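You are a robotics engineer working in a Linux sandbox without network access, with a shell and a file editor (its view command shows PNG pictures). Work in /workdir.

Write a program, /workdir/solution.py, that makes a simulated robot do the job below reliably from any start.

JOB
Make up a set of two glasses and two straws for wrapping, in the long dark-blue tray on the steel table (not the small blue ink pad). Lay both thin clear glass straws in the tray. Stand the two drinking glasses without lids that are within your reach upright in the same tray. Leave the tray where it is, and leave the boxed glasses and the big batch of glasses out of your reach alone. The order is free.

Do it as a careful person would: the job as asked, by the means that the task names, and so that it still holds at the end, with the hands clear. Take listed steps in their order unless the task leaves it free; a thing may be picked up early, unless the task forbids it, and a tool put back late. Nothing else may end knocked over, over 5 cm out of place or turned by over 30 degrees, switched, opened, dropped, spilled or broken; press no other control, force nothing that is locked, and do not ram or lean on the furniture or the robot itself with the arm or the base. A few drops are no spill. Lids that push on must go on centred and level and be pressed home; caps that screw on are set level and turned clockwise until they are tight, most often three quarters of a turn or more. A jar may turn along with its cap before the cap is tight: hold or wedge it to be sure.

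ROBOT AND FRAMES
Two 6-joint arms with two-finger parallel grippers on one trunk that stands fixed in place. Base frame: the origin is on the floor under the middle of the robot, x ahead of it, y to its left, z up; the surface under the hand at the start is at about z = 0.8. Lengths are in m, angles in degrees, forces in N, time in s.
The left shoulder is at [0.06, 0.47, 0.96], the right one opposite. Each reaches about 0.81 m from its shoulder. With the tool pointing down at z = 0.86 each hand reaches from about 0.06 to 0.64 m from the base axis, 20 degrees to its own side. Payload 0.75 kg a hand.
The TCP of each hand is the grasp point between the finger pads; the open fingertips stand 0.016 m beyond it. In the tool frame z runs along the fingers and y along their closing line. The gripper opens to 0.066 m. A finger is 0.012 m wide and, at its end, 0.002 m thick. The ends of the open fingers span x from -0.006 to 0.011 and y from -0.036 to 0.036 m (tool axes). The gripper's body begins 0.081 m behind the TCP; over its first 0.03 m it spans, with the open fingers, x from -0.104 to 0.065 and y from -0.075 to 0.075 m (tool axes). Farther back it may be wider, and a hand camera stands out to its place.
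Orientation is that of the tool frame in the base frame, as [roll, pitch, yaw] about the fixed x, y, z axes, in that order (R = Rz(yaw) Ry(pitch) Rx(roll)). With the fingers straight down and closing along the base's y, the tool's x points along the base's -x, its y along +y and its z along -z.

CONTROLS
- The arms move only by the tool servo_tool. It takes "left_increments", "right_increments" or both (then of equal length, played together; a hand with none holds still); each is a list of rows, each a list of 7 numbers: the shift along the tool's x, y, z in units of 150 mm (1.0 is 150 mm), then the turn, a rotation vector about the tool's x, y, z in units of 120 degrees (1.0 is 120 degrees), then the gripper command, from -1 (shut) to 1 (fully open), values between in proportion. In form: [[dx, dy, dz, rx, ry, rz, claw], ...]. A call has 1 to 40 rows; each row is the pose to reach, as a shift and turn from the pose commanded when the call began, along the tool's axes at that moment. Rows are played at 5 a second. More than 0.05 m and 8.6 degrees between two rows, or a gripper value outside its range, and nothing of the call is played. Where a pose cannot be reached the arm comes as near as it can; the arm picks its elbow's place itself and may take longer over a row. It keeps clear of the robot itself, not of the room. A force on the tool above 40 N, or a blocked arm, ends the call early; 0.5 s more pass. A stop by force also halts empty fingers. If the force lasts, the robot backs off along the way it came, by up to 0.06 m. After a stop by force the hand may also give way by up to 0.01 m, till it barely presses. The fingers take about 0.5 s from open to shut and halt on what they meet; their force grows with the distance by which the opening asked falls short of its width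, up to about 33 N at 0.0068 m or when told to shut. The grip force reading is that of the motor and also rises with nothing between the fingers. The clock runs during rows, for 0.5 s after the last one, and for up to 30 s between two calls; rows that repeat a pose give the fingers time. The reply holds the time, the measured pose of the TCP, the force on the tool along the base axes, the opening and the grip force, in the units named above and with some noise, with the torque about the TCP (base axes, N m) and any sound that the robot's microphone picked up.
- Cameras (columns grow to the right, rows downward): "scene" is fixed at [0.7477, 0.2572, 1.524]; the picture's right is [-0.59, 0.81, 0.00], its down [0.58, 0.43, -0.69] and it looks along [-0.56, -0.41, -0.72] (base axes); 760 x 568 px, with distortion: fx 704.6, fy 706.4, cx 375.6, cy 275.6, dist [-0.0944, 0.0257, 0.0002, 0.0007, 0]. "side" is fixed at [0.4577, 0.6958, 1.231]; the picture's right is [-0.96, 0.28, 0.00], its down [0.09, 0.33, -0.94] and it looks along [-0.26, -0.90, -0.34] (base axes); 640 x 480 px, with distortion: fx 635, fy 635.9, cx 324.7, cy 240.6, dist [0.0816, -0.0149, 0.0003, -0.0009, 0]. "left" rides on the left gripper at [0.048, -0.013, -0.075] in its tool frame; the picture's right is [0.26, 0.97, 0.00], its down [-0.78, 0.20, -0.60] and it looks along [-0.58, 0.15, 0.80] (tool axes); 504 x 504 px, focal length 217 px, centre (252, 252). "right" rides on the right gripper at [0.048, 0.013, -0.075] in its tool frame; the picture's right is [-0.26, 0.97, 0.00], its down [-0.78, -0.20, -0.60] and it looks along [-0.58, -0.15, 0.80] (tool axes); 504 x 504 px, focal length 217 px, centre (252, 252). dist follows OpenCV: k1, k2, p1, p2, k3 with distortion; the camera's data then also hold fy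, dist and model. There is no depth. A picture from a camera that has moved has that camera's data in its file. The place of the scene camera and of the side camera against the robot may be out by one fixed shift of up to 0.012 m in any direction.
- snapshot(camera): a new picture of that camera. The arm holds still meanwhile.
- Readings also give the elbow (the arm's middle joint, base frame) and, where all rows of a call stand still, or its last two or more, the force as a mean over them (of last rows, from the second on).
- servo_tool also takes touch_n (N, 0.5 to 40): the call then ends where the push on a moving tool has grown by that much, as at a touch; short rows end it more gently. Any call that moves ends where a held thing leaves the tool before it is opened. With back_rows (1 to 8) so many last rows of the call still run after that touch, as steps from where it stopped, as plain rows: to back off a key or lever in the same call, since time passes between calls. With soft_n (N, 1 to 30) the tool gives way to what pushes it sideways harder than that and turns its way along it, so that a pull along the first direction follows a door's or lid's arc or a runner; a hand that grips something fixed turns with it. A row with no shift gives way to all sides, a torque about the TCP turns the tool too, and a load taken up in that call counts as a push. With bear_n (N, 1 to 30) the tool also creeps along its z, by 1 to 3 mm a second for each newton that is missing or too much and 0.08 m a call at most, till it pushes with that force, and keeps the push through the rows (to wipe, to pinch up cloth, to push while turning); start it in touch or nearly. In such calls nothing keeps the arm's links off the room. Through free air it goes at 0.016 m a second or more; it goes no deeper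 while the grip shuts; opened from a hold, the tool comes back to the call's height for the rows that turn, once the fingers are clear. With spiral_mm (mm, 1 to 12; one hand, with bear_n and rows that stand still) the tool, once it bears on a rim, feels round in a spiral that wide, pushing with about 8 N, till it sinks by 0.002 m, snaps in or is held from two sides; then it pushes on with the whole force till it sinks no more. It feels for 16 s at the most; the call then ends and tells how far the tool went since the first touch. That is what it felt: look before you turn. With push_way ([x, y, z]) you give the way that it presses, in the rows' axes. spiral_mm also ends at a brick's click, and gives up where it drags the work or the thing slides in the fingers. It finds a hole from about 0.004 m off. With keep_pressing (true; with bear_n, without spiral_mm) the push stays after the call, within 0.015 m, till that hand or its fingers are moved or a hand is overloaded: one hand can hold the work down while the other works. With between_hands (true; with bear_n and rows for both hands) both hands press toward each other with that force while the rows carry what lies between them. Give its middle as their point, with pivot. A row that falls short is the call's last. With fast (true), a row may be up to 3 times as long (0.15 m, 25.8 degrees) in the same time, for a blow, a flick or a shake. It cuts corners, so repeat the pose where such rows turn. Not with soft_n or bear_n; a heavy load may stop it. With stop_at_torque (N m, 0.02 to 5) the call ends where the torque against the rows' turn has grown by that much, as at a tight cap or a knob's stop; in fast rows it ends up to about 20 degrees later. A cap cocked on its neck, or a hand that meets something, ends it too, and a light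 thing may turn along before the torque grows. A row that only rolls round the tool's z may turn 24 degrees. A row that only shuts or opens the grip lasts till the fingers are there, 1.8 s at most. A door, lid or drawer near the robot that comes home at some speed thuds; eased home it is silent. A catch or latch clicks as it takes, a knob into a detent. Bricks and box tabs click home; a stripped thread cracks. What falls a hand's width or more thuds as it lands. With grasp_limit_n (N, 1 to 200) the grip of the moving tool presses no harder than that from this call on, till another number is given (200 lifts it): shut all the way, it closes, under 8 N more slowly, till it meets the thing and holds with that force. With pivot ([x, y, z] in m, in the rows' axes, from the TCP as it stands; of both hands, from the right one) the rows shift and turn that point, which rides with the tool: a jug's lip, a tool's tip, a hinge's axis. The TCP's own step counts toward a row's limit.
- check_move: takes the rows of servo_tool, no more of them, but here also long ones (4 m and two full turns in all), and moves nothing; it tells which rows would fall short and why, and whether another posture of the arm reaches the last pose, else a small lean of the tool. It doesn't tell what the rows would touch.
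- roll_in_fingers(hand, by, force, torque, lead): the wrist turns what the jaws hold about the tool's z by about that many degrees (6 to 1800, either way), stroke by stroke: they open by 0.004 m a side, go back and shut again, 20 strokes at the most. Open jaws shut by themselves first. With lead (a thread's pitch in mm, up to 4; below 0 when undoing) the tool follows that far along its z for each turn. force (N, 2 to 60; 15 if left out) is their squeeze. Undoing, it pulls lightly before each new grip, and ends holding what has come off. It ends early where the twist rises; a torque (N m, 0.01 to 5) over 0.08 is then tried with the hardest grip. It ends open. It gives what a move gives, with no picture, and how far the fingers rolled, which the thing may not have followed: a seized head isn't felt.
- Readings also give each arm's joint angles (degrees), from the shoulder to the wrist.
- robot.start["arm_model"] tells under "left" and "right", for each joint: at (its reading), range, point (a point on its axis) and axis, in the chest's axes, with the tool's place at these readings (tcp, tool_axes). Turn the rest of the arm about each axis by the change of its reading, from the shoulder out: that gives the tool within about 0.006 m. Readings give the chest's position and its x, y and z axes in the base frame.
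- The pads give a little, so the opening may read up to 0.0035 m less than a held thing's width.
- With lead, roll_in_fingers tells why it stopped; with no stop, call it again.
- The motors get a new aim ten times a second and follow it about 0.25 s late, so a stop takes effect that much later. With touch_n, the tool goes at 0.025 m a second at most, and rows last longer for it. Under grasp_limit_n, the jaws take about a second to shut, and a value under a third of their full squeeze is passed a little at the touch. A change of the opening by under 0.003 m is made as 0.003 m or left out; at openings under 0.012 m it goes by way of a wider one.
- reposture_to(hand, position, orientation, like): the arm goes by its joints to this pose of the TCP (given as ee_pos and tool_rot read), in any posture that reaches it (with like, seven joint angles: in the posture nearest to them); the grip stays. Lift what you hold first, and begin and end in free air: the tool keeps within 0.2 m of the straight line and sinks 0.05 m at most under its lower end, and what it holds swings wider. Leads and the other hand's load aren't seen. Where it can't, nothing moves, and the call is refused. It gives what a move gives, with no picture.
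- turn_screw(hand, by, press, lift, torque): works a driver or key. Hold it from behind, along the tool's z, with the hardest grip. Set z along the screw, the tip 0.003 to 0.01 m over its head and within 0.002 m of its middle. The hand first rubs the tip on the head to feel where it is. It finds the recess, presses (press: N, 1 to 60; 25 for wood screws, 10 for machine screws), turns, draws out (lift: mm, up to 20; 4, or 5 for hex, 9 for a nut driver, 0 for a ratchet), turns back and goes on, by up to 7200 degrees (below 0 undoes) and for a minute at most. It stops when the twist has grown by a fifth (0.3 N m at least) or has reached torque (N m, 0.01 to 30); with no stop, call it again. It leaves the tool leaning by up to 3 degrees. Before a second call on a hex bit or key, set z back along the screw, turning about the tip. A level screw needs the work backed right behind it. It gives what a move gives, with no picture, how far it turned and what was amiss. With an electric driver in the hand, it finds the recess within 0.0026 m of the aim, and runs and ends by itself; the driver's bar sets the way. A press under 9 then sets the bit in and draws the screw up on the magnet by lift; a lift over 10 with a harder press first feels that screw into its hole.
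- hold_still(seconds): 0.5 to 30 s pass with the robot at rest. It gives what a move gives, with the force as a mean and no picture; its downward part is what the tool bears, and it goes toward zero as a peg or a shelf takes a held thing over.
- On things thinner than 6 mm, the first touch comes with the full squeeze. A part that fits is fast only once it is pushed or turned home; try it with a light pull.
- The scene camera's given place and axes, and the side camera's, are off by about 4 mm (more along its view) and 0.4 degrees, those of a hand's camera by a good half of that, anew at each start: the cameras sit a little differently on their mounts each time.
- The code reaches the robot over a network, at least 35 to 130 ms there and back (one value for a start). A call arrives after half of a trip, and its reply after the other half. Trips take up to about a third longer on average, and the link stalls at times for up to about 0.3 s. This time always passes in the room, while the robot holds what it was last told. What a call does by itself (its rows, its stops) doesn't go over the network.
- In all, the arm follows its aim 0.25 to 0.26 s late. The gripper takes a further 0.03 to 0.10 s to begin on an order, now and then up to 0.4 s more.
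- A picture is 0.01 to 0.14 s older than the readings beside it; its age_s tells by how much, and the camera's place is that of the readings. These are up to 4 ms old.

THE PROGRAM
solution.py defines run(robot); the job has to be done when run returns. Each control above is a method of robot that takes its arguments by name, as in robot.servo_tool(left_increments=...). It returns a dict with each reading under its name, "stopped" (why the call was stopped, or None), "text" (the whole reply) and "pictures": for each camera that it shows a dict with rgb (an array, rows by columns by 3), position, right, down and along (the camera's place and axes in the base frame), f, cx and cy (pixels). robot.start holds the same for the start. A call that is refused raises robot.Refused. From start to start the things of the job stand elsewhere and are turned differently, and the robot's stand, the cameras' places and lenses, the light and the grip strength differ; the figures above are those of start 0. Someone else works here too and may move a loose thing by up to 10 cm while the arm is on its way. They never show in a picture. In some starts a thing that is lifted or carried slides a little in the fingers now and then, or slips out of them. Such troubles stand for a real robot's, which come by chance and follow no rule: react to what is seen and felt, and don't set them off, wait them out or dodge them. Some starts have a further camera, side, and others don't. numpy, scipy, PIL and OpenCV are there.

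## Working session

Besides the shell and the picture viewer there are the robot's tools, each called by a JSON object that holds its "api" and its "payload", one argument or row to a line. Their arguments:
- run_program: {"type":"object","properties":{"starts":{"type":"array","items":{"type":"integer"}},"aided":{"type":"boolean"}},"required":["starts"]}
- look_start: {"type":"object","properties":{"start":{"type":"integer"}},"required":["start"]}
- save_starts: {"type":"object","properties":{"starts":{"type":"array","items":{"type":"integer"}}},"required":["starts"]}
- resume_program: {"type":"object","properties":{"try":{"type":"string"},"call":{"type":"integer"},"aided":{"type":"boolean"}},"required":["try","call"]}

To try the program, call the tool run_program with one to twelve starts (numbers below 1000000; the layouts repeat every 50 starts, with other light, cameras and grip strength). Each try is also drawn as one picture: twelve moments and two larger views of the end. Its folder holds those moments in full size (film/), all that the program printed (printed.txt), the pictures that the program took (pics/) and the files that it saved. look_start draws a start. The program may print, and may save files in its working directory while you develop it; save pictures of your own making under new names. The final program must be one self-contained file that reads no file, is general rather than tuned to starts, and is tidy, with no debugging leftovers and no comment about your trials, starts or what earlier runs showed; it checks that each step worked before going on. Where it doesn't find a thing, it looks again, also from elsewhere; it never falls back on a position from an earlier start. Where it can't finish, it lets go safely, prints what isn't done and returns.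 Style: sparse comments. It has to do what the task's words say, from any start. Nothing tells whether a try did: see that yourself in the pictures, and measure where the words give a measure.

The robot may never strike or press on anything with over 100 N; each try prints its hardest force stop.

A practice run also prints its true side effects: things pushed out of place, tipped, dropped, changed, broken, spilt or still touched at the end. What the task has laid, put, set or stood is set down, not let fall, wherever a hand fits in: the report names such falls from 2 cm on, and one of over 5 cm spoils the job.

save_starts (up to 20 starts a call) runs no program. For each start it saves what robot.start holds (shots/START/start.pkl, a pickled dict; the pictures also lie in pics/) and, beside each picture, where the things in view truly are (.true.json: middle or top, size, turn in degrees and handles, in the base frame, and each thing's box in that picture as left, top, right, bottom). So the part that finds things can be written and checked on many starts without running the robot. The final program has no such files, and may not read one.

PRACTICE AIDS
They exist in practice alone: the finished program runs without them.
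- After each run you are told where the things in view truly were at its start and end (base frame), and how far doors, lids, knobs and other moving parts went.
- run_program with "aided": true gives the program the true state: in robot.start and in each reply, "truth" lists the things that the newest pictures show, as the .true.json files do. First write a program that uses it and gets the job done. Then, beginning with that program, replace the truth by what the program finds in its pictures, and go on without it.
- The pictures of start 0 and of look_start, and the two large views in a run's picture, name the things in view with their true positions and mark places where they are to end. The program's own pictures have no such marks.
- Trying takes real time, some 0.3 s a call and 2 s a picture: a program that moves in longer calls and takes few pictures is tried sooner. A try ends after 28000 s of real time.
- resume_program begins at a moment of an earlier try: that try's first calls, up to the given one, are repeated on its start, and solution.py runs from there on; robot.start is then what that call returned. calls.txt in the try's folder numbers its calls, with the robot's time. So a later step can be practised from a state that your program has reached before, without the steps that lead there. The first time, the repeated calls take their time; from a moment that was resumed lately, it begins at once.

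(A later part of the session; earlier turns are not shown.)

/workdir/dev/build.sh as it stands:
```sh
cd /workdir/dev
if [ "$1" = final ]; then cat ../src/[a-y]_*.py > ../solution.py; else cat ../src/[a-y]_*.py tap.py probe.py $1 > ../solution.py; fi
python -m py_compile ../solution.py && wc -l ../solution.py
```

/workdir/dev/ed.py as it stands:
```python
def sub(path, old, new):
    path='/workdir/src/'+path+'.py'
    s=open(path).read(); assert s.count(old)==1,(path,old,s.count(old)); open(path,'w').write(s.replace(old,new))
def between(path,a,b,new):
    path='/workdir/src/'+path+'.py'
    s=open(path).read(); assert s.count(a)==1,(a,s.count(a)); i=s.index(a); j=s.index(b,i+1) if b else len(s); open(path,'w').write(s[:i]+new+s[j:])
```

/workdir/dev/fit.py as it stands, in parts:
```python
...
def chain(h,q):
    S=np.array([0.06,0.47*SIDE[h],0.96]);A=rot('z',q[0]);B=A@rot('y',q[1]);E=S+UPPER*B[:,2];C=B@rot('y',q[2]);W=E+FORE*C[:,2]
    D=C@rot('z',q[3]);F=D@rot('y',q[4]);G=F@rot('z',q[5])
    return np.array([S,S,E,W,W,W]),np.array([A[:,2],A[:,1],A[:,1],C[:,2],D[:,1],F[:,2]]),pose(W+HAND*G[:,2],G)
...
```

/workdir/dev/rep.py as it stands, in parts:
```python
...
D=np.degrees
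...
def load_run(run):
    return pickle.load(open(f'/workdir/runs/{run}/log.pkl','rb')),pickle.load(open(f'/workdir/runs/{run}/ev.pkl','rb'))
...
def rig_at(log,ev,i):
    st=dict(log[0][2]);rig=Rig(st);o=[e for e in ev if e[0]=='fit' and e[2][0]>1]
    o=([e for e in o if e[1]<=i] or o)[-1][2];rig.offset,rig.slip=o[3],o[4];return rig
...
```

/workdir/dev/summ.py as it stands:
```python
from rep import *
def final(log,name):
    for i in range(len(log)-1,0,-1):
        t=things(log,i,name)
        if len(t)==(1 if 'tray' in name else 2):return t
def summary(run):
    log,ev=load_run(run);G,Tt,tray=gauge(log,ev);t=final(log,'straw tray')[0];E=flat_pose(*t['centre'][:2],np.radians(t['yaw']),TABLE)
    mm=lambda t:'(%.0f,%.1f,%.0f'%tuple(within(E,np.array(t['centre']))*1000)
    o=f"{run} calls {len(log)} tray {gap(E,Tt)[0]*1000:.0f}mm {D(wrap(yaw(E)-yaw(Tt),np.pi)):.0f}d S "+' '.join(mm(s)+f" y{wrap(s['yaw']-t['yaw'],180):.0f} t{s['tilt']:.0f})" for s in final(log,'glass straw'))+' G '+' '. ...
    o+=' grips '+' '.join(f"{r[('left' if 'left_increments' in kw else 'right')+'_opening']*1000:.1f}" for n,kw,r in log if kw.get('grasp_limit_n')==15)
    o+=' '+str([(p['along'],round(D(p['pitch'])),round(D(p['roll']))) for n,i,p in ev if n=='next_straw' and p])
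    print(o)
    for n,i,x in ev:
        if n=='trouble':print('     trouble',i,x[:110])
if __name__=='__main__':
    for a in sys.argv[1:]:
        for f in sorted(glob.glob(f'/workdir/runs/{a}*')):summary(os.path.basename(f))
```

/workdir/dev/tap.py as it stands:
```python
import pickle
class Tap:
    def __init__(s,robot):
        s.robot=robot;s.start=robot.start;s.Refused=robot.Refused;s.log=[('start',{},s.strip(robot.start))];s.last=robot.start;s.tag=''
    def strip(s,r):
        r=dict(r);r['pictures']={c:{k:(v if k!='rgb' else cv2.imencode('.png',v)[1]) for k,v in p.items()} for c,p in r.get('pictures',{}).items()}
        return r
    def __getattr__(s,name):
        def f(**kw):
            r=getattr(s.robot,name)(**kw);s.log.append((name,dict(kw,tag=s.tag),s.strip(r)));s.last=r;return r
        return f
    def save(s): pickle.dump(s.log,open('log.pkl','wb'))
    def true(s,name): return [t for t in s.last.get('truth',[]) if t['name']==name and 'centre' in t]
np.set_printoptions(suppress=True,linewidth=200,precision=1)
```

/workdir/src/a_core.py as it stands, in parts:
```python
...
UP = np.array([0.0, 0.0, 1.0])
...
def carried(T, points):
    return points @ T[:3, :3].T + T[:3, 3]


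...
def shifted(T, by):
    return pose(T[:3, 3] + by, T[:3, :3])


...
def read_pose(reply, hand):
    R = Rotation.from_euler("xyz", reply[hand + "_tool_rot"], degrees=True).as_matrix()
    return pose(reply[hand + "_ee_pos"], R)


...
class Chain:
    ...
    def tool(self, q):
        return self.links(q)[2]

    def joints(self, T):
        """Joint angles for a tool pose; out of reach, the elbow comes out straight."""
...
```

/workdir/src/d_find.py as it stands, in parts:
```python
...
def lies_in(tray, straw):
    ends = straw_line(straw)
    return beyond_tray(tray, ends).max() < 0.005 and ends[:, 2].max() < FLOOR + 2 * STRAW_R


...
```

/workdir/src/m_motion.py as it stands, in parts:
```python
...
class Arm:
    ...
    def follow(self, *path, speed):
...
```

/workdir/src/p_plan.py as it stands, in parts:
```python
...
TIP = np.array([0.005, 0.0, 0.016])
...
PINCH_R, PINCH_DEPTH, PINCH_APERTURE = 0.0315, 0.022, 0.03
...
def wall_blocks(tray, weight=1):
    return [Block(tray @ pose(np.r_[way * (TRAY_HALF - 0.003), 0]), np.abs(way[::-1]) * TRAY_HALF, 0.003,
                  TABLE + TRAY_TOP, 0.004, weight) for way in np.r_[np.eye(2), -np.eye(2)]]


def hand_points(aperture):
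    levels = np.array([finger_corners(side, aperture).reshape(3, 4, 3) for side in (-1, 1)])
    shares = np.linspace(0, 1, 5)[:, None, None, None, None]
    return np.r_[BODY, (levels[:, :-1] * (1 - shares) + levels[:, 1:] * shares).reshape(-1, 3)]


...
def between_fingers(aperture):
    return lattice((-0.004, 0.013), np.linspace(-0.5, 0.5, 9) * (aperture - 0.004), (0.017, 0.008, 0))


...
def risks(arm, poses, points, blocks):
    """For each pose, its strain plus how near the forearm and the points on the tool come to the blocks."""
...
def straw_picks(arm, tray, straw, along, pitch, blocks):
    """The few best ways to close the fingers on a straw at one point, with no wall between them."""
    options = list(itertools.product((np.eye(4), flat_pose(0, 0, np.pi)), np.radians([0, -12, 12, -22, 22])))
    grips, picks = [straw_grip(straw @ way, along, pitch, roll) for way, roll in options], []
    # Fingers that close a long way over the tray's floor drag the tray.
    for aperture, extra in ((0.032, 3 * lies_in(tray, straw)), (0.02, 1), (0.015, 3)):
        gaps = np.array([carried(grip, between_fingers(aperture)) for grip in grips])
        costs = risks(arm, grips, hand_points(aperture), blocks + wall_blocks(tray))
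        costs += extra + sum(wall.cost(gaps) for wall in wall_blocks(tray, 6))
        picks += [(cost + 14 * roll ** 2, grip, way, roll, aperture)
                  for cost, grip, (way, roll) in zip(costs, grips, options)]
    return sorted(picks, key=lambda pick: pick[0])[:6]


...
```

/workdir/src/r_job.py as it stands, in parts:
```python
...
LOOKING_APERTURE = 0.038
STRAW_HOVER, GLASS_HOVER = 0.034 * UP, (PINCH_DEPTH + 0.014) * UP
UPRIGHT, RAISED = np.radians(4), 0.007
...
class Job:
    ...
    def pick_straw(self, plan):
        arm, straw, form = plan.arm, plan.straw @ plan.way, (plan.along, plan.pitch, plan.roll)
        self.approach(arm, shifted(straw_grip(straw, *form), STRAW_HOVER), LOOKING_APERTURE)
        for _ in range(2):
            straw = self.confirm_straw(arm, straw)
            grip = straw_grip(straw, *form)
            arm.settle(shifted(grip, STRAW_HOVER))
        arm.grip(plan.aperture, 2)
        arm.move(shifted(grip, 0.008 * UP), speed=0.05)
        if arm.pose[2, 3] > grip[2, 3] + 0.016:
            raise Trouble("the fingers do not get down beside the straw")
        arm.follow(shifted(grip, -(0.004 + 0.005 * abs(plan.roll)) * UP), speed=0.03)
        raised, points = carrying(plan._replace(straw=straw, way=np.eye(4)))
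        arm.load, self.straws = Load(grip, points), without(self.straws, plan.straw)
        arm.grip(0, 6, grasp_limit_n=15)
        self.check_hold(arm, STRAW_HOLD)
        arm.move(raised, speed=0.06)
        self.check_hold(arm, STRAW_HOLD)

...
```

{"api": "run_program", "payload": {
  "starts": [100,103,105,109,111,115,117,119],
  "aided": true
}}

```text
start 100: the program ran to its end; ended at 443 s after 226 calls; force stops 0; side effects: none; picture: runs/033_start100/film.png
truly, at the start (base frame, m): glass straw middle [0.25, -0.02, 0.804], turned -90.0 degrees; straw tray top [0.433, -0.114, 0.803], turned -91.0 degrees; glass straw middle [0.402, 0.038, 0.804], turned -4.0 degrees; drinking glass middle [0.375, 0.14, 0.874], turned -5.0 degrees; drinking glass middle [0.3, -0.177, 0.874], turned -82.0 degrees; spray bottle trigger middle [0.487, -0.385, 1.025], turned to -0.0 degrees (shut 0.0, open 20.0); spray bottle middle [0.5, -0.35, 0.935], turned 70.0 degrees; straw tray middle [0.433, -0.114, 0.811], turned -91.0 degrees; sponge middle [0.33, -0.33, 0.816]; ink pad middle [0.39, 0.28, 0.808], turned -90.0 degrees; long sample box flap middle [0.712, -0.225, 0.998], turned to 150.1 degrees (shut 0.0, open 190.0); reject tray middle [0.655, -0.195, 0.815], turned -90.0 degrees; rubber stamp middle [0.4, 0.41, 0.837], turned -85.0 degrees; kitchen scale middle [0.6, 0.31, 0.809], turned -90.0 degrees
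truly, at the end (base frame, m): glass straw middle [0.384, -0.109, 0.808], turned -91.0 degrees; straw tray top [0.434, -0.113, 0.803], turned -91.0 degrees; glass straw middle [0.484, -0.113, 0.808], turned -90.0 degrees; drinking glass middle [0.436, -0.061, 0.878], turned -23.0 degrees; drinking glass middle [0.433, -0.156, 0.878], turned -86.0 degrees; spray bottle trigger middle [0.487, -0.385, 1.025], turned to -0.0 degrees (shut 0.0, open 20.0); sponge middle [0.33, -0.33, 0.816]; rubber stamp middle [0.4, 0.41, 0.837], turned -85.0 degrees; packing slip middle [0.31, 0.55, 0.8], its own corners [[0.277, 0.605, 0.8], [0.27, 0.5, 0.8], [0.343, 0.495, 0.8], [0.351, 0.6, 0.8]], 100% lying open; spray bottle middle [0.5, -0.35, 0.935], turned 70.0 degrees; ink pad middle [0.39, 0.28, 0.808], turned -90.0 degrees; black plastic lid middle [0.598, 0.462, 0.882], turned 54.0 degrees; black plastic lid middle [0.599, 0.462, 0.849], turned -133.0 degrees
truly, parts that move: spray bottle trigger turns from 0 (shut) to 20 (open) degrees: -0 at the start, -0 to -0 on the way, -0 at the end; long sample box flap turns from 0 (shut) to 190 (open) degrees: 150.1 at the start, 150.1 to 150.1 on the way, 150.1 at the end; kitchen scale tare button slides from 0 (shut) to 2 (open) mm: -0 at the start, -0 to -0 on the way, -0 at the end; short sample box flap turns from 0 (shut) to 190 (open) degrees: 112 at the start, 112 to 112 on the way, 112 at the end
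Looking afresh: the straw is not where it was.
Both straws lie in the tray and both glasses stand in it.

start 103: the program ran to its end; ended at 890 s after 429 calls; force stops 1, the hardest at 40 N; side effects: straw broken; picture: runs/033_start103/film.png
truly, at the start (base frame, m): glass straw middle [0.256, 0.195, 0.804], turned 94.0 degrees; straw tray top [0.461, 0.075, 0.803], turned 107.0 degrees; glass straw middle [0.327, 0.065, 0.804], turned 87.0 degrees; drinking glass middle [0.32, 0.26, 0.874], turned -90.0 degrees; drinking glass middle [0.245, -0.083, 0.874], turned 0.0 degrees; ink pad middle [0.39, 0.38, 0.808], turned -90.0 degrees; kitchen scale tare button middle [0.514, 0.355, 0.819], slid to -0.0 (shut 0.0, open 0.002); rubber stamp middle [0.4, 0.51, 0.837], turned -85.0 degrees; sponge middle [0.33, -0.23, 0.816]; straw tray middle [0.461, 0.075, 0.811], turned 107.0 degrees; kitchen scale middle [0.6, 0.41, 0.809], turned -90.0 degrees; spray bottle trigger middle [0.487, -0.285, 1.025], turned to -0.0 degrees (shut 0.0, open 20.0); spray bottle middle [0.5, -0.25, 0.935], turned 70.0 degrees; black plastic lid middle [0.599, 0.562, 0.882], turned 54.0 degrees; black plastic lid middle [0.599, 0.562, 0.849], turned -133.0 degrees; black plastic lid middle [0.598, 0.562, 0.816], turned -92.0 degrees
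truly, at the end (base frame, m): straw tray top [0.463, 0.074, 0.803], turned 107.0 degrees; glass straw middle [0.42, 0.064, 0.808], turned 108.0 degrees; drinking glass middle [0.446, 0.127, 0.878], turned -101.0 degrees; drinking glass middle [0.477, 0.037, 0.878], turned 9.0 degrees; spray bottle trigger middle [0.487, -0.285, 1.025], turned to -0.0 degrees (shut 0.0, open 20.0); ink pad middle [0.39, 0.38, 0.808], turned -90.0 degrees; rubber stamp middle [0.4, 0.51, 0.837], turned -85.0 degrees; sponge middle [0.33, -0.23, 0.816]; spray bottle middle [0.5, -0.25, 0.935], turned 70.0 degrees; kitchen scale tare button middle [0.514, 0.355, 0.819], slid to -0.0 (shut 0.0, open 0.002); black plastic lid middle [0.599, 0.562, 0.882], turned 54.0 degrees
truly, parts that move: kitchen scale tare button slides from 0 (shut) to 2 (open) mm: -0 at the start, -0 to -0 on the way, -0 at the end; spray bottle trigger turns from 0 (shut) to 20 (open) degrees: -0 at the start, -0 to -0 on the way, -0 at the end; long sample box flap turns from 0 (shut) to 190 (open) degrees: 150.1 at the start, 150.1 to 150.1 on the way, 150.1 at the end
Looking afresh: the straw is not where it was.
Looking afresh: the left hand does not hold what it should.
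Looking afresh: nothing more can be moved.
Looking afresh: nothing more can be moved.
Looking afresh: nothing more can be moved.
Looking afresh: nothing more can be moved.
Not done: 1 straws and 0 glasses are not in the tray.

start 105: the program ran to its end; ended at 294 s after 171 calls; force stops 0; side effects: none; picture: runs/033_start105/film.png
truly, at the start (base frame, m): glass straw middle [0.278, 0.082, 0.804], turned -93.0 degrees; straw tray top [0.48, 0.028, 0.803], turned -99.0 degrees; glass straw middle [0.374, 0.095, 0.804], turned -86.0 degrees; drinking glass middle [0.288, 0.264, 0.874], turned 117.0 degrees; drinking glass middle [0.246, -0.097, 0.874], turned -43.0 degrees; sponge middle [0.33, -0.23, 0.816]; spray bottle trigger middle [0.487, -0.285, 1.025], turned to -0.0 degrees (shut 0.0, open 20.0); spray bottle middle [0.5, -0.25, 0.935], turned 70.0 degrees; straw tray middle [0.48, 0.028, 0.811], turned -99.0 degrees; ink pad middle [0.39, 0.38, 0.808], turned -90.0 degrees; reject tray middle [0.655, -0.095, 0.815], turned -90.0 degrees; long sample box flap middle [0.712, -0.125, 0.998], turned to 150.1 degrees (shut 0.0, open 190.0); kitchen scale tare button middle [0.514, 0.355, 0.819], slid to -0.0 (shut 0.0, open 0.002); rubber stamp middle [0.4, 0.51, 0.837], turned -85.0 degrees
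truly, at the end (base frame, m): glass straw middle [0.526, 0.022, 0.808], turned -101.0 degrees; straw tray top [0.48, 0.028, 0.803], turned -100.0 degrees; glass straw middle [0.435, 0.035, 0.808], turned -100.0 degrees; drinking glass middle [0.487, 0.068, 0.878], turned 99.0 degrees; drinking glass middle [0.466, -0.024, 0.878], turned -42.0 degrees; spray bottle trigger middle [0.487, -0.285, 1.025], turned to -0.0 degrees (shut 0.0, open 20.0); ink pad middle [0.39, 0.38, 0.808], turned -90.0 degrees; rubber stamp middle [0.4, 0.51, 0.837], turned -85.0 degrees; sponge middle [0.33, -0.23, 0.816]; spray bottle middle [0.5, -0.25, 0.935], turned 70.0 degrees; packing slip middle [0.31, 0.65, 0.8], its own corners [[0.277, 0.705, 0.8], [0.27, 0.6, 0.8], [0.343, 0.595, 0.8], [0.351, 0.7, 0.8]], 100% lying open; kitchen scale tare button middle [0.514, 0.355, 0.819], slid to -0.0 (shut 0.0, open 0.002)
truly, parts that move: spray bottle trigger turns from 0 (shut) to 20 (open) degrees: -0 at the start, -0 to -0 on the way, -0 at the end; long sample box flap turns from 0 (shut) to 190 (open) degrees: 150.1 at the start, 150.1 to 150.1 on the way, 150.1 at the end; kitchen scale tare button slides from 0 (shut) to 2 (open) mm: -0 at the start, -0 to -0 on the way, -0 at the end; short sample box flap turns from 0 (shut) to 190 (open) degrees: 112 at the start, 112 to 112 on the way, 112 at the end
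Both straws lie in the tray and both glasses stand in it.

start 109: the program ran to its end; ended at 389 s after 223 calls; force stops 0; side effects: none; picture: runs/033_start109/film.png
truly, at the start (base frame, m): glass straw middle [0.242, 0.08, 0.804], turned 91.0 degrees; straw tray top [0.49, 0.038, 0.803], turned 82.0 degrees; glass straw middle [0.341, -0.04, 0.804], turned 59.0 degrees; drinking glass middle [0.353, 0.201, 0.874], turned 151.0 degrees; drinking glass middle [0.26, -0.19, 0.874], turned -4.0 degrees; ink pad middle [0.39, 0.33, 0.808], turned -90.0 degrees; straw tray middle [0.49, 0.038, 0.811], turned 82.0 degrees; kitchen scale tare button middle [0.514, 0.305, 0.819], slid to -0.0 (shut 0.0, open 0.002); sponge middle [0.33, -0.28, 0.816]; spray bottle trigger middle [0.487, -0.334, 1.025], turned to -0.0 degrees (shut 0.0, open 20.0); spray bottle middle [0.5, -0.3, 0.935], turned 70.0 degrees; rubber stamp middle [0.4, 0.46, 0.837], turned -85.0 degrees; kitchen scale middle [0.6, 0.36, 0.809], turned -90.0 degrees
truly, at the end (base frame, m): glass straw middle [0.447, 0.043, 0.808], turned 83.0 degrees; straw tray top [0.487, 0.037, 0.803], turned 82.0 degrees; glass straw middle [0.531, 0.03, 0.808], turned 80.0 degrees; drinking glass middle [0.498, 0.091, 0.878], turned 134.0 degrees; drinking glass middle [0.483, -0.017, 0.878], turned 12.0 degrees; spray bottle trigger middle [0.487, -0.334, 1.025], turned to -0.0 degrees (shut 0.0, open 20.0); rubber stamp middle [0.4, 0.46, 0.837], turned -85.0 degrees; sponge middle [0.33, -0.28, 0.816]; ink pad middle [0.39, 0.33, 0.808], turned -90.0 degrees; packing slip middle [0.31, 0.6, 0.8], its own corners [[0.277, 0.655, 0.8], [0.269, 0.55, 0.8], [0.343, 0.545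, 0.8], [0.351, 0.65, 0.8]], 100% lying open; spray bottle middle [0.5, -0.3, 0.935], turned 70.0 degrees; kitchen scale tare button middle [0.514, 0.305, 0.819], slid to -0.0 (shut 0.0, open 0.002); black plastic lid middle [0.598, 0.512, 0.882], turned 54.0 degrees; black plastic lid middle [0.599, 0.512, 0.849], turned -133.0 degrees
truly, parts that move: kitchen scale tare button slides from 0 (shut) to 2 (open) mm: -0 at the start, -0 to -0 on the way, -0 at the end; spray bottle trigger turns from 0 (shut) to 20 (open) degrees: -0 at the start, -0 to -0 on the way, -0 at the end; long sample box flap turns from 0 (shut) to 190 (open) degrees: 150.1 at the start, 150.1 to 150.1 on the way, 150.1 at the end; short sample box flap turns from 0 (shut) to 190 (open) degrees: 112 at the start, 112 to 112 on the way, 112 at the end
Looking afresh: the glass has slid in the fingers.
Both straws lie in the tray and both glasses stand in it.

start 111: the program ran to its end; ended at 288 s after 173 calls; force stops 0; side effects: none; picture: runs/033_start111/film.png
truly, at the start (base frame, m): glass straw middle [0.265, 0.106, 0.804], turned 92.0 degrees; straw tray top [0.449, 0.042, 0.803], turned -76.0 degrees; glass straw middle [0.31, 0.08, 0.804], turned -90.0 degrees; drinking glass middle [0.342, 0.272, 0.874], turned 171.0 degrees; drinking glass middle [0.242, -0.127, 0.874], turned 168.0 degrees; straw tray middle [0.449, 0.042, 0.811], turned -76.0 degrees; sponge middle [0.33, -0.23, 0.816]; spray bottle middle [0.5, -0.25, 0.935], turned 70.0 degrees; spray bottle trigger middle [0.487, -0.285, 1.025], turned to -0.0 degrees (shut 0.0, open 20.0); ink pad middle [0.39, 0.38, 0.808], turned -90.0 degrees; reject tray middle [0.655, -0.095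, 0.815], turned -90.0 degrees; long sample box flap middle [0.712, -0.125, 0.998], turned to 150.1 degrees (shut 0.0, open 190.0); kitchen scale tare button middle [0.514, 0.355, 0.819], slid to -0.0 (shut 0.0, open 0.002); rubber stamp middle [0.4, 0.51, 0.837], turned -85.0 degrees
truly, at the end (base frame, m): glass straw middle [0.49, 0.053, 0.808], turned 105.0 degrees; glass straw middle [0.405, 0.029, 0.808], turned -75.0 degrees; drinking glass middle [0.437, 0.08, 0.878], turned 156.0 degrees; drinking glass middle [0.461, -0.012, 0.878], turned 171.0 degrees; spray bottle trigger middle [0.487, -0.285, 1.025], turned to -0.0 degrees (shut 0.0, open 20.0); ink pad middle [0.39, 0.38, 0.808], turned -90.0 degrees; sponge middle [0.33, -0.23, 0.816]; spray bottle middle [0.5, -0.25, 0.935], turned 70.0 degrees; kitchen scale tare button middle [0.514, 0.355, 0.819], slid to -0.0 (shut 0.0, open 0.002)
truly, parts that move: spray bottle trigger turns from 0 (shut) to 20 (open) degrees: -0 at the start, -0 to -0 on the way, -0 at the end; long sample box flap turns from 0 (shut) to 190 (open) degrees: 150.1 at the start, 150.1 to 150.1 on the way, 150.1 at the end; kitchen scale tare button slides from 0 (shut) to 2 (open) mm: -0 at the start, -0 to -0 on the way, -0 at the end; desk lamp switch slides from 0 (shut) to 2 (open) mm: -0 at the start, -0 to -0 on the way, -0 at the end; short sample box flap turns from 0 (shut) to 190 (open) degrees: 112 at the start, 112 to 112 on the way, 112 at the end
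Both straws lie in the tray and both glasses stand in it.

start 115: the program ran to its end; ended at 407 s after 233 calls; force stops 0; side effects: none; picture: runs/033_start115/film.png
truly, at the start (base frame, m): glass straw middle [0.381, 0.048, 0.804], turned -90.0 degrees; straw tray top [0.504, 0.066, 0.803], turned -97.0 degrees; glass straw middle [0.283, 0.073, 0.804], turned 102.0 degrees; drinking glass middle [0.336, 0.248, 0.874], turned 18.0 degrees; drinking glass middle [0.313, -0.132, 0.874], turned 91.0 degrees; ink pad middle [0.44, 0.38, 0.808], turned -90.0 degrees; sponge middle [0.38, -0.23, 0.816]; straw tray middle [0.504, 0.066, 0.811], turned -97.0 degrees; spray bottle trigger middle [0.537, -0.284, 1.025], turned to -0.0 degrees (shut 0.0, open 20.0); kitchen scale tare button middle [0.564, 0.355, 0.819], slid to -0.0 (shut 0.0, open 0.002); spray bottle middle [0.55, -0.25, 0.935], turned 70.0 degrees; rubber stamp middle [0.45, 0.51, 0.837], turned -85.0 degrees; kitchen scale middle [0.65, 0.41, 0.809], turned -90.0 degrees
truly, at the end (base frame, m): glass straw middle [0.455, 0.072, 0.808], turned -97.0 degrees; straw tray top [0.502, 0.066, 0.803], turned -97.0 degrees; glass straw middle [0.548, 0.059, 0.808], turned 83.0 degrees; drinking glass middle [0.51, 0.12, 0.878], turned -2.0 degrees; drinking glass middle [0.496, 0.001, 0.878], turned 98.0 degrees; spray bottle trigger middle [0.537, -0.284, 1.025], turned to -0.0 degrees (shut 0.0, open 20.0); ink pad middle [0.44, 0.38, 0.808], turned -90.0 degrees; rubber stamp middle [0.45, 0.51, 0.837], turned -85.0 degrees; sponge middle [0.38, -0.23, 0.816]; packing slip middle [0.36, 0.65, 0.8], its own corners [[0.327, 0.705, 0.8], [0.319, 0.6, 0.8], [0.393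, 0.595, 0.8], [0.401, 0.7, 0.8]], 100% lying open; spray bottle middle [0.55, -0.25, 0.935], turned 70.0 degrees; kitchen scale tare button middle [0.564, 0.355, 0.819], slid to -0.0 (shut 0.0, open 0.002)
truly, parts that move: spray bottle trigger turns from 0 (shut) to 20 (open) degrees: -0 at the start, -0 to -0 on the way, -0 at the end; kitchen scale tare button slides from 0 (shut) to 2 (open) mm: -0 at the start, -0 to -0 on the way, -0 at the end; long sample box flap turns from 0 (shut) to 190 (open) degrees: 150.1 at the start, 150.1 to 150.1 on the way, 150.1 at the end; short sample box flap turns from 0 (shut) to 190 (open) degrees: 112 at the start, 112 to 112 on the way, 112 at the end
no side
Looking afresh: the glass has slid in the fingers.
Both straws lie in the tray and both glasses stand in it.

start 117: the program ran to its end; ended at 330 s after 193 calls; force stops 0; side effects: none; picture: runs/033_start117/film.png
truly, at the start (base frame, m): glass straw middle [0.311, 0.04, 0.804], turned 89.0 degrees; straw tray top [0.497, 0.091, 0.803], turned -180.0 degrees; glass straw middle [0.36, 0.03, 0.804], turned -90.0 degrees; drinking glass middle [0.492, 0.221, 0.874], turned 99.0 degrees; drinking glass middle [0.427, -0.151, 0.874], turned -72.0 degrees; ink pad middle [0.44, 0.33, 0.808], turned -90.0 degrees; rubber stamp middle [0.45, 0.46, 0.837], turned -85.0 degrees; kitchen scale tare button middle [0.564, 0.305, 0.819], slid to -0.0 (shut 0.0, open 0.002); kitchen scale middle [0.65, 0.36, 0.809], turned -90.0 degrees; sponge middle [0.38, -0.28, 0.816]; straw tray middle [0.497, 0.091, 0.811], turned -180.0 degrees; black plastic lid middle [0.648, 0.512, 0.882], turned 54.0 degrees; spray bottle trigger middle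 [0.537, -0.334, 1.025], turned to -0.0 degrees (shut 0.0, open 20.0); black plastic lid middle [0.649, 0.512, 0.849], turned -133.0 degrees; spray bottle middle [0.55, -0.3, 0.935], turned 70.0 degrees; black plastic lid middle [0.648, 0.512, 0.816], turned -92.0 degrees
truly, at the end (base frame, m): glass straw middle [0.499, 0.141, 0.808], turned 180.0 degrees; straw tray top [0.496, 0.095, 0.803], turned 179.0 degrees; glass straw middle [0.498, 0.051, 0.808], turned 180.0 degrees; drinking glass middle [0.442, 0.095, 0.878], turned 68.0 degrees; drinking glass middle [0.535, 0.097, 0.878], turned -8.0 degrees; spray bottle trigger middle [0.537, -0.334, 1.025], turned to -0.0 degrees (shut 0.0, open 20.0); rubber stamp middle [0.45, 0.46, 0.837], turned -85.0 degrees; sponge middle [0.38, -0.28, 0.816]; ink pad middle [0.44, 0.33, 0.808], turned -90.0 degrees; packing slip middle [0.36, 0.6, 0.8], its own corners [[0.327, 0.655, 0.8], [0.319, 0.55, 0.8], [0.393, 0.545, 0.8], [0.401, 0.65, 0.8]], 100% lying open; spray bottle middle [0.55, -0.3, 0.935], turned 70.0 degrees; kitchen scale tare button middle [0.564, 0.305, 0.819], slid to -0.0 (shut 0.0, open 0.002)
truly, parts that move: kitchen scale tare button slides from 0 (shut) to 2 (open) mm: -0 at the start, -0 to -0 on the way, -0 at the end; spray bottle trigger turns from 0 (shut) to 20 (open) degrees: -0 at the start, -0 to -0 on the way, -0 at the end; long sample box flap turns from 0 (shut) to 190 (open) degrees: 150.1 at the start, 150.1 to 150.1 on the way, 150.1 at the end; short sample box flap turns from 0 (shut) to 190 (open) degrees: 112 at the start, 112 to 112 on the way, 112 at the end
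Both straws lie in the tray and both glasses stand in it.

start 119: the program ran to its end; ended at 396 s after 215 calls; force stops 0; side effects: none; picture: runs/033_start119/film.png
truly, at the start (base frame, m): glass straw middle [0.243, 0.103, 0.804], turned 84.0 degrees; straw tray top [0.459, 0.127, 0.803], turned -10.0 degrees; glass straw middle [0.31, 0.08, 0.804], turned -90.0 degrees; drinking glass middle [0.34, 0.269, 0.874], turned -86.0 degrees; drinking glass middle [0.232, -0.063, 0.874], turned -8.0 degrees; ink pad middle [0.39, 0.38, 0.808], turned -90.0 degrees; kitchen scale tare button middle [0.514, 0.355, 0.819], slid to -0.0 (shut 0.0, open 0.002); rubber stamp middle [0.4, 0.51, 0.837], turned -85.0 degrees; spray bottle trigger middle [0.487, -0.285, 1.025], turned to -0.0 degrees (shut 0.0, open 20.0); sponge middle [0.33, -0.23, 0.816]; kitchen scale middle [0.6, 0.41, 0.809], turned -90.0 degrees; black plastic lid middle [0.599, 0.562, 0.882], turned 54.0 degrees; spray bottle middle [0.5, -0.25, 0.935], turned 70.0 degrees; straw tray middle [0.459, 0.127, 0.811], turned -10.0 degrees; black plastic lid middle [0.599, 0.562, 0.849], turned -133.0 degrees; black plastic lid middle [0.598, 0.562, 0.816], turned -92.0 degrees
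truly, at the end (base frame, m): glass straw middle [0.476, 0.169, 0.808], turned -11.0 degrees; glass straw middle [0.45, 0.081, 0.808], turned -10.0 degrees; drinking glass middle [0.392, 0.139, 0.878], turned -99.0 degrees; drinking glass middle [0.49, 0.12, 0.878], turned 2.0 degrees; spray bottle trigger middle [0.487, -0.285, 1.025], turned to -0.0 degrees (shut 0.0, open 20.0); ink pad middle [0.39, 0.38, 0.808], turned -90.0 degrees; rubber stamp middle [0.4, 0.51, 0.837], turned -85.0 degrees; sponge middle [0.33, -0.23, 0.816]; spray bottle middle [0.5, -0.25, 0.935], turned 70.0 degrees; packing slip middle [0.31, 0.65, 0.8], its own corners [[0.277, 0.705, 0.8], [0.27, 0.6, 0.8], [0.343, 0.595, 0.8], [0.351, 0.7, 0.8]], 100% lying open; kitchen scale tare button middle [0.514, 0.355, 0.819], slid to -0.0 (shut 0.0, open 0.002); black plastic lid middle [0.599, 0.562, 0.882], turned 54.0 degrees
truly, parts that move: kitchen scale tare button slides from 0 (shut) to 2 (open) mm: -0 at the start, -0 to -0 on the way, -0 at the end; spray bottle trigger turns from 0 (shut) to 20 (open) degrees: -0 at the start, -0 to -0 on the way, -0 at the end; long sample box flap turns from 0 (shut) to 190 (open) degrees: 150.1 at the start, 150.1 to 150.1 on the way, 150.1 at the end
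Looking afresh: the straw is not where it was.
Both straws lie in the tray and both glasses stand in it.
```

```bash
cd /workdir/dev; python rep.py 033_start103 40 160 | grep -v -e fit_glass -e leaning_ -e find_gl -e straws_ | cut -c1-170 | head -60
```

```text
== 033_start103
40 fit 18 learn=False share 0.22 d[-18 -14]
40 fit 18 learn=True share 0.83 d[0 0]
40 survey s[161 165]z4 s[ 34 129]z4 g[215  81]t0 g[-84 252]t0 laid 0 standing 0
40 next_straw cost=0.619 arm=left straw=[ 34 129] along=-0.05 pitch=0 roll=0 aperture=0.032 lane=1 facing=-1
41     approach l n17 tip [ 81 111  35] op 38.0 F6 
43 refit_straw confirm_straw str 0.51 share 0.77 err [-11 -2 -0.8] guess err [5 -1 0.7]
44 refit_straw confirm_straw str 0.50 share 0.77 err [-8 -2 -0.4] guess err [5 -2 -0.8]
45     pick_straw l n2 tip [ 81 111  34] op 32.0 F4 
46     pick_straw l n6 tip [ 80 112   8] op 32.0 F6 
47     pick_straw l n5 tip [ 80 110  -1] op 32.2 F14 
48     pick_straw l n6 tip [ 81 113  -1] op 6.9 F14 s(30,133,4 y-20)
49     pick_straw l n6 tip [ 80 111  32] op 6.9 F16 s(31,131,40 y-20 t4)
50     lay_straw l n9 tip [49 14 34] op 6.9 F20 s(-5,14,43 y0 t8)
51   pic left s(-6,14,43 y0 t8)
52 tray_from [ 0 -4] -0.0
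52 refit_straw held_along str 0.37 share 0.62 err [-1 -0 1.5] guess err [5 -1 0.8]
53     lay_straw l n8 tip [56 41 33] op 6.9 F20 s(2,40,41 y0 t22)
54     lay_straw l n5 tip [57 40 14] op 6.9 F21 s(3,39,18 y0 t22)
55     lay_straw l n2 tip [56 42 14] op 6.9 F16 s(1,41,18 y0 t22)
56     lay_straw l n5 tip [57 43  5] op 6.9 F13 s(1,42,9 y0 t22)
57     lay_straw l n4 tip [55 44  6] op 13.1 F9 s(1,41,8 y0 t30)
58     lay_straw l n5 tip [58 45 14] op 13.8 F15 s(1,42,8 y1 t30)
59     lay_straw l n10 tip [52 15 50] op 13.8 F23 
61 next_straw cost=15.164 arm=right straw=[161 165] along=-0.075 pitch=30 roll=0 aperture=0.032 lane=-1 facing=1
62     approach l n18 tip [396 115 284] op 13.8 F11 
63     approach r n22 tip [ 90 181  37] op 38.0 F8 s(242,171,4 y-13 t102)
64   pic scene s(249,172,4 y-13 t110)
65 refit_straw confirm_straw str -0.01 share 0.06 err [-14 -144 16.1] guess err [85 24 -1.8]
65 trouble the straw is not where it was
102 survey s[ 1 42]z8 s[239 173]z4 g[215  82]t0 g[-84 253]t0 laid 1 standing 0
102 next_straw None
102 next_straw cost=2.141 arm=left straw=[239 173] along=-0.05 pitch=10 roll=-22 aperture=0.032 lane=-1 facing=-1
102 make_room cost=3.0 arm=left glass=[215  82] spot=[  2 203] pitch=10 yaw=-39 spot_yaw=-65
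103     approach l n10 tip [196 108 161] op 29.9 F3 
106     pick_glass l n2 tip [196 105 160] op 29.9 F11 
107     pick_glass l n7 tip [197 104 126] op 29.9 F7 
108     pick_glass l n2 tip [197 105 125] op 29.9 F7 
109     pick_glass l n6 tip [197 105 125] op 3.0 F7 g(217,79,74)
110     pick_glass l n6 tip [196 107 149] op 3.0 F10 g(216,80,98)
112     move_glass l n13 tip [ -1 233 148] op 3.0 F19 g(7,203,98)
113   pic left g(6,203,98)
114     move_glass l n2 tip [ -2 234 148] op 3.0 F3 g(5,204,98 t1)
115     move_glass l n5 tip [ -1 235 135] op 3.0 F5 g(6,204,85)
117     move_glass l n6 tip [ -3 235 124] op 3.0 F17 g(4,205,74)
118     move_glass l n4 tip [ -2 235 120] op 26.0 F7 
119     move_glass l n8 tip [ -3 236 162] op 26.0 F10 
120 next_straw cost=2.613 arm=left straw=[239 173] along=-0.05 pitch=10 roll=-22 aperture=0.032 lane=-1 facing=-1
121     approach l n17 tip [289 160  36] op 38.2 F7 
123 refit_straw confirm_straw str 0.48 share 0.77 err [-3 1 0.1] guess err [-10 -0 0.1]
124     pick_straw l n2 tip [288 164  35] op 38.2 F7 
125 refit_straw confirm_straw str 0.46 share 0.77 err [-6 0 -0.3] guess err [-10 1 0.1]
126     pick_straw l n2 tip [288 165  35] op 32.2 F4 
127     pick_straw l n6 tip [287 165   9] op 32.2 F7 
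128 STOP stopped in row 5 (left hand): the force on the tool passed its limit a
128     pick_straw l n6 tip [287 165   8] op 31.5 F7 
129     pick_straw l n6 tip [286 163   8] op 0.0 F6 s(250,174,4 y-12 t121)
129 trouble the left hand does not hold what it should
130     let_go l n4 tip [286 163   8] op 23.9 F5 s(-68495,14117,-60803 y-27 t139)
132     let_go l n8 tip [286 162  54] op 23.9 F10 
```

```bash
cd /workdir/dev; cat > z.py <<'EOF'
from ed import *
between('p_plan','    # Fingers that close a long way','    return sorted(picks','''    # Wide fingers drag the tray as they close on its floor; when they lean, one of them stays too high.
    for aperture, extra in ((0.032, 3 * lies_in(tray, straw)), (0.02, 1), (0.015, 3)):
        gaps = np.array([carried(grip, between_fingers(aperture)) for grip in grips])
        costs = risks(arm, grips, hand_points(aperture), blocks + wall_blocks(tray))
        costs += extra + sum(wall.cost(gaps) for wall in wall_blocks(tray, 6))
        picks += [(cost + 14 * roll ** 2 + (aperture * roll / 0.0095) ** 4, grip, way, roll, aperture)
                  for cost, grip, (way, roll) in zip(costs, grips, options)]
''')
sub('r_job','''        arm.follow(shifted(grip, -(0.004 + 0.005 * abs(plan.roll)) * UP), speed=0.03)
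''','''        if not arm.follow(shifted(grip, -SEATING), speed=0.03):
            arm.follow(shifted(arm.pose, -SEATING), speed=0.03)
''')
sub('r_job','''STRAW_HOVER, GLASS_HOVER = 0.034 * UP, (PINCH_DEPTH + 0.014) * UP''','''STRAW_HOVER, GLASS_HOVER, SEATING = 0.034 * UP, (PINCH_DEPTH + 0.014) * UP, 0.004 * UP''')
EOF
python z.py; python summ.py 033 | cut -c1-230; cat > z.py <<'EOF'
from rep import *
for f in sorted(glob.glob('/workdir/runs/02[4-9]*')+glob.glob('/workdir/runs/03*')):
    run=os.path.basename(f)
    try:log,ev=load_run(run)
    except Exception:continue
    for i,(n,kw,r) in enumerate(log):
        if kw.get('grasp_limit_n')==15:
            h='left' if 'left_increments' in kw else 'right';rig=rig_at(log,ev,i);C=rig.chain[h]
            z=[carried(C.tool(C.joints(read_pose(log[k][2],h))+rig.offset[h]),TIP)[2]*1000-800 for k in(i-2,i-1,i)]
            p=[o for n,k,o in ev if n=='next_straw' and k<i and o][-1];F=log[i-1][2][h+'_ft_force'][2]
            if p['straw'][2,3]<.806:print(abs(round(D(p['roll']))),round(D(p['pitch'])),*np.round(z,1),round(r[h+'_opening']*1000,1),round(F),round(D(C.joints(read_pose(r,h))[2])))
EOF
python z.py > s.txt; python - <<'EOF'
import numpy as np
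np.set_printoptions(suppress=True,precision=1,linewidth=150)
X=np.loadtxt('/workdir/dev/s.txt')
for r in(0,12,22):
    Y=X[X[:,0]==r];print(r,len(Y));print(np.percentile(Y[:,2:7],[0,10,50,90,100],axis=0).T)
EOF
```

```text
033_start100 calls 227 tray 1mm 0d S (-3,-50.1,8 y0 t119) (-1,50.0,8 y1 t127) G (-52,1.1,78 t0) (43,-0.2,78 t0) grips 6.5 6.7 [(-0.05, 30, 22), (0, 10, -12), (0.03, 0, 12)]
     trouble 67 the straw is not where it was
033_start103 calls 430 tray 2mm 0d S (-68493,14118.3,-60803 y-27 t139) (3,44.0,8 y1 t30) G (56,0.8,78 t0) (-39,-2.6,78 t0) grips 6.9 0.0 [(-0.05, 0, 0), (-0.075, 30, 0), (-0.05, 10, -22), (-0.05, 10, -22)]
     trouble 65 the straw is not where it was
     trouble 129 the left hand does not hold what it should
     trouble 284 nothing more can be moved
     trouble 321 nothing more can be moved
     trouble 357 nothing more can be moved
     trouble 393 nothing more can be moved
033_start105 calls 172 tray 0mm -1d S (-2,46.3,8 y-1 t0) (1,-45.5,8 y0 t29) G (-41,-0.1,78 t0) (54,-4.8,78 t0) grips 6.7 6.7 [(-0.05, 30, 0), (-0.03, 10, 0)]
033_start109 calls 224 tray 3mm 0d S (0,40.4,8 y1 t30) (-1,-44.5,8 y-2 t30) G (55,-3.4,78 t0) (-54,-3.6,78 t0) grips 6.7 6.7 [(-0.05, 10, 0), (-0.05, 30, 22)]
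     trouble 122 the glass has slid in the fingers
033_start111 calls 174 tray 0mm 1d S (-0,42.4,8 y0 t30) (1,-45.9,8 y0 t31) G (-40,-1.8,78 t0) (55,-2.4,78 t0) grips 6.9 6.7 [(-0.05, 10, 0), (-0.05, 20, 0)]
033_start115 calls 234 tray 2mm 0d S (-0,-47.4,8 y0 t34) (1,46.5,8 y0 t32) G (-55,1.4,78 t0) (65,2.0,78 t0) grips 6.8 6.8 [(0, 30, 0), (-0.05, 0, 0)]
     trouble 108 the glass has slid in the fingers
033_start117 calls 194 tray 4mm -1d S (-2,-46.0,8 y1 t32) (-3,44.0,8 y1 t1) G (54,0.9,78 t0) (-39,-2.7,78 t0) grips 6.8 6.8 [(-0.05, 0, -12), (-0.05, 20, 0)]
033_start119 calls 216 tray 1mm 0d S (8,45.1,8 y-1 t1) (-2,-46.1,8 y0 t34) G (-69,1.0,78 t0) (31,-0.7,78 t0) grips 6.7 6.7 [(-0.03, 0, 12), (-0.03, 0, 12), (-0.03, 0, 12)]
     trouble 47 the straw is not where it was
0 76
[[ 6.3  7.7  9.3 11.8 22. ]
 [-1.4 -0.7  1.1  3.3 22. ]
 [-1.7 -0.8  1.   3.2 23. ]
 [ 0.   6.6  6.7  7.   7.1]
 [ 5.   8.  13.  18.5 21. ]]
12 37
[[ 5.3  6.6  8.8 10.4 11.7]
 [ 0.8  2.5  3.7  5.7  7.1]
 [-1.3  0.4  1.6  3.5  4.4]
 [ 6.5  6.6  6.8  6.9  7. ]
 [13.  14.  19.  24.  27. ]]
22 8
[[ 7.8  8.6 11.1 12.  12.2]
 [ 5.   5.8  7.5  8.9 10.4]
 [ 0.8  1.6  3.2  6.7  8.4]
 [ 0.   4.6  6.7  6.8  6.9]
 [ 4.  11.7 17.5 30.7 37. ]]
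```

```bash
cd /workdir/dev; sh build.sh
```

```text
1646 ../solution.py
```

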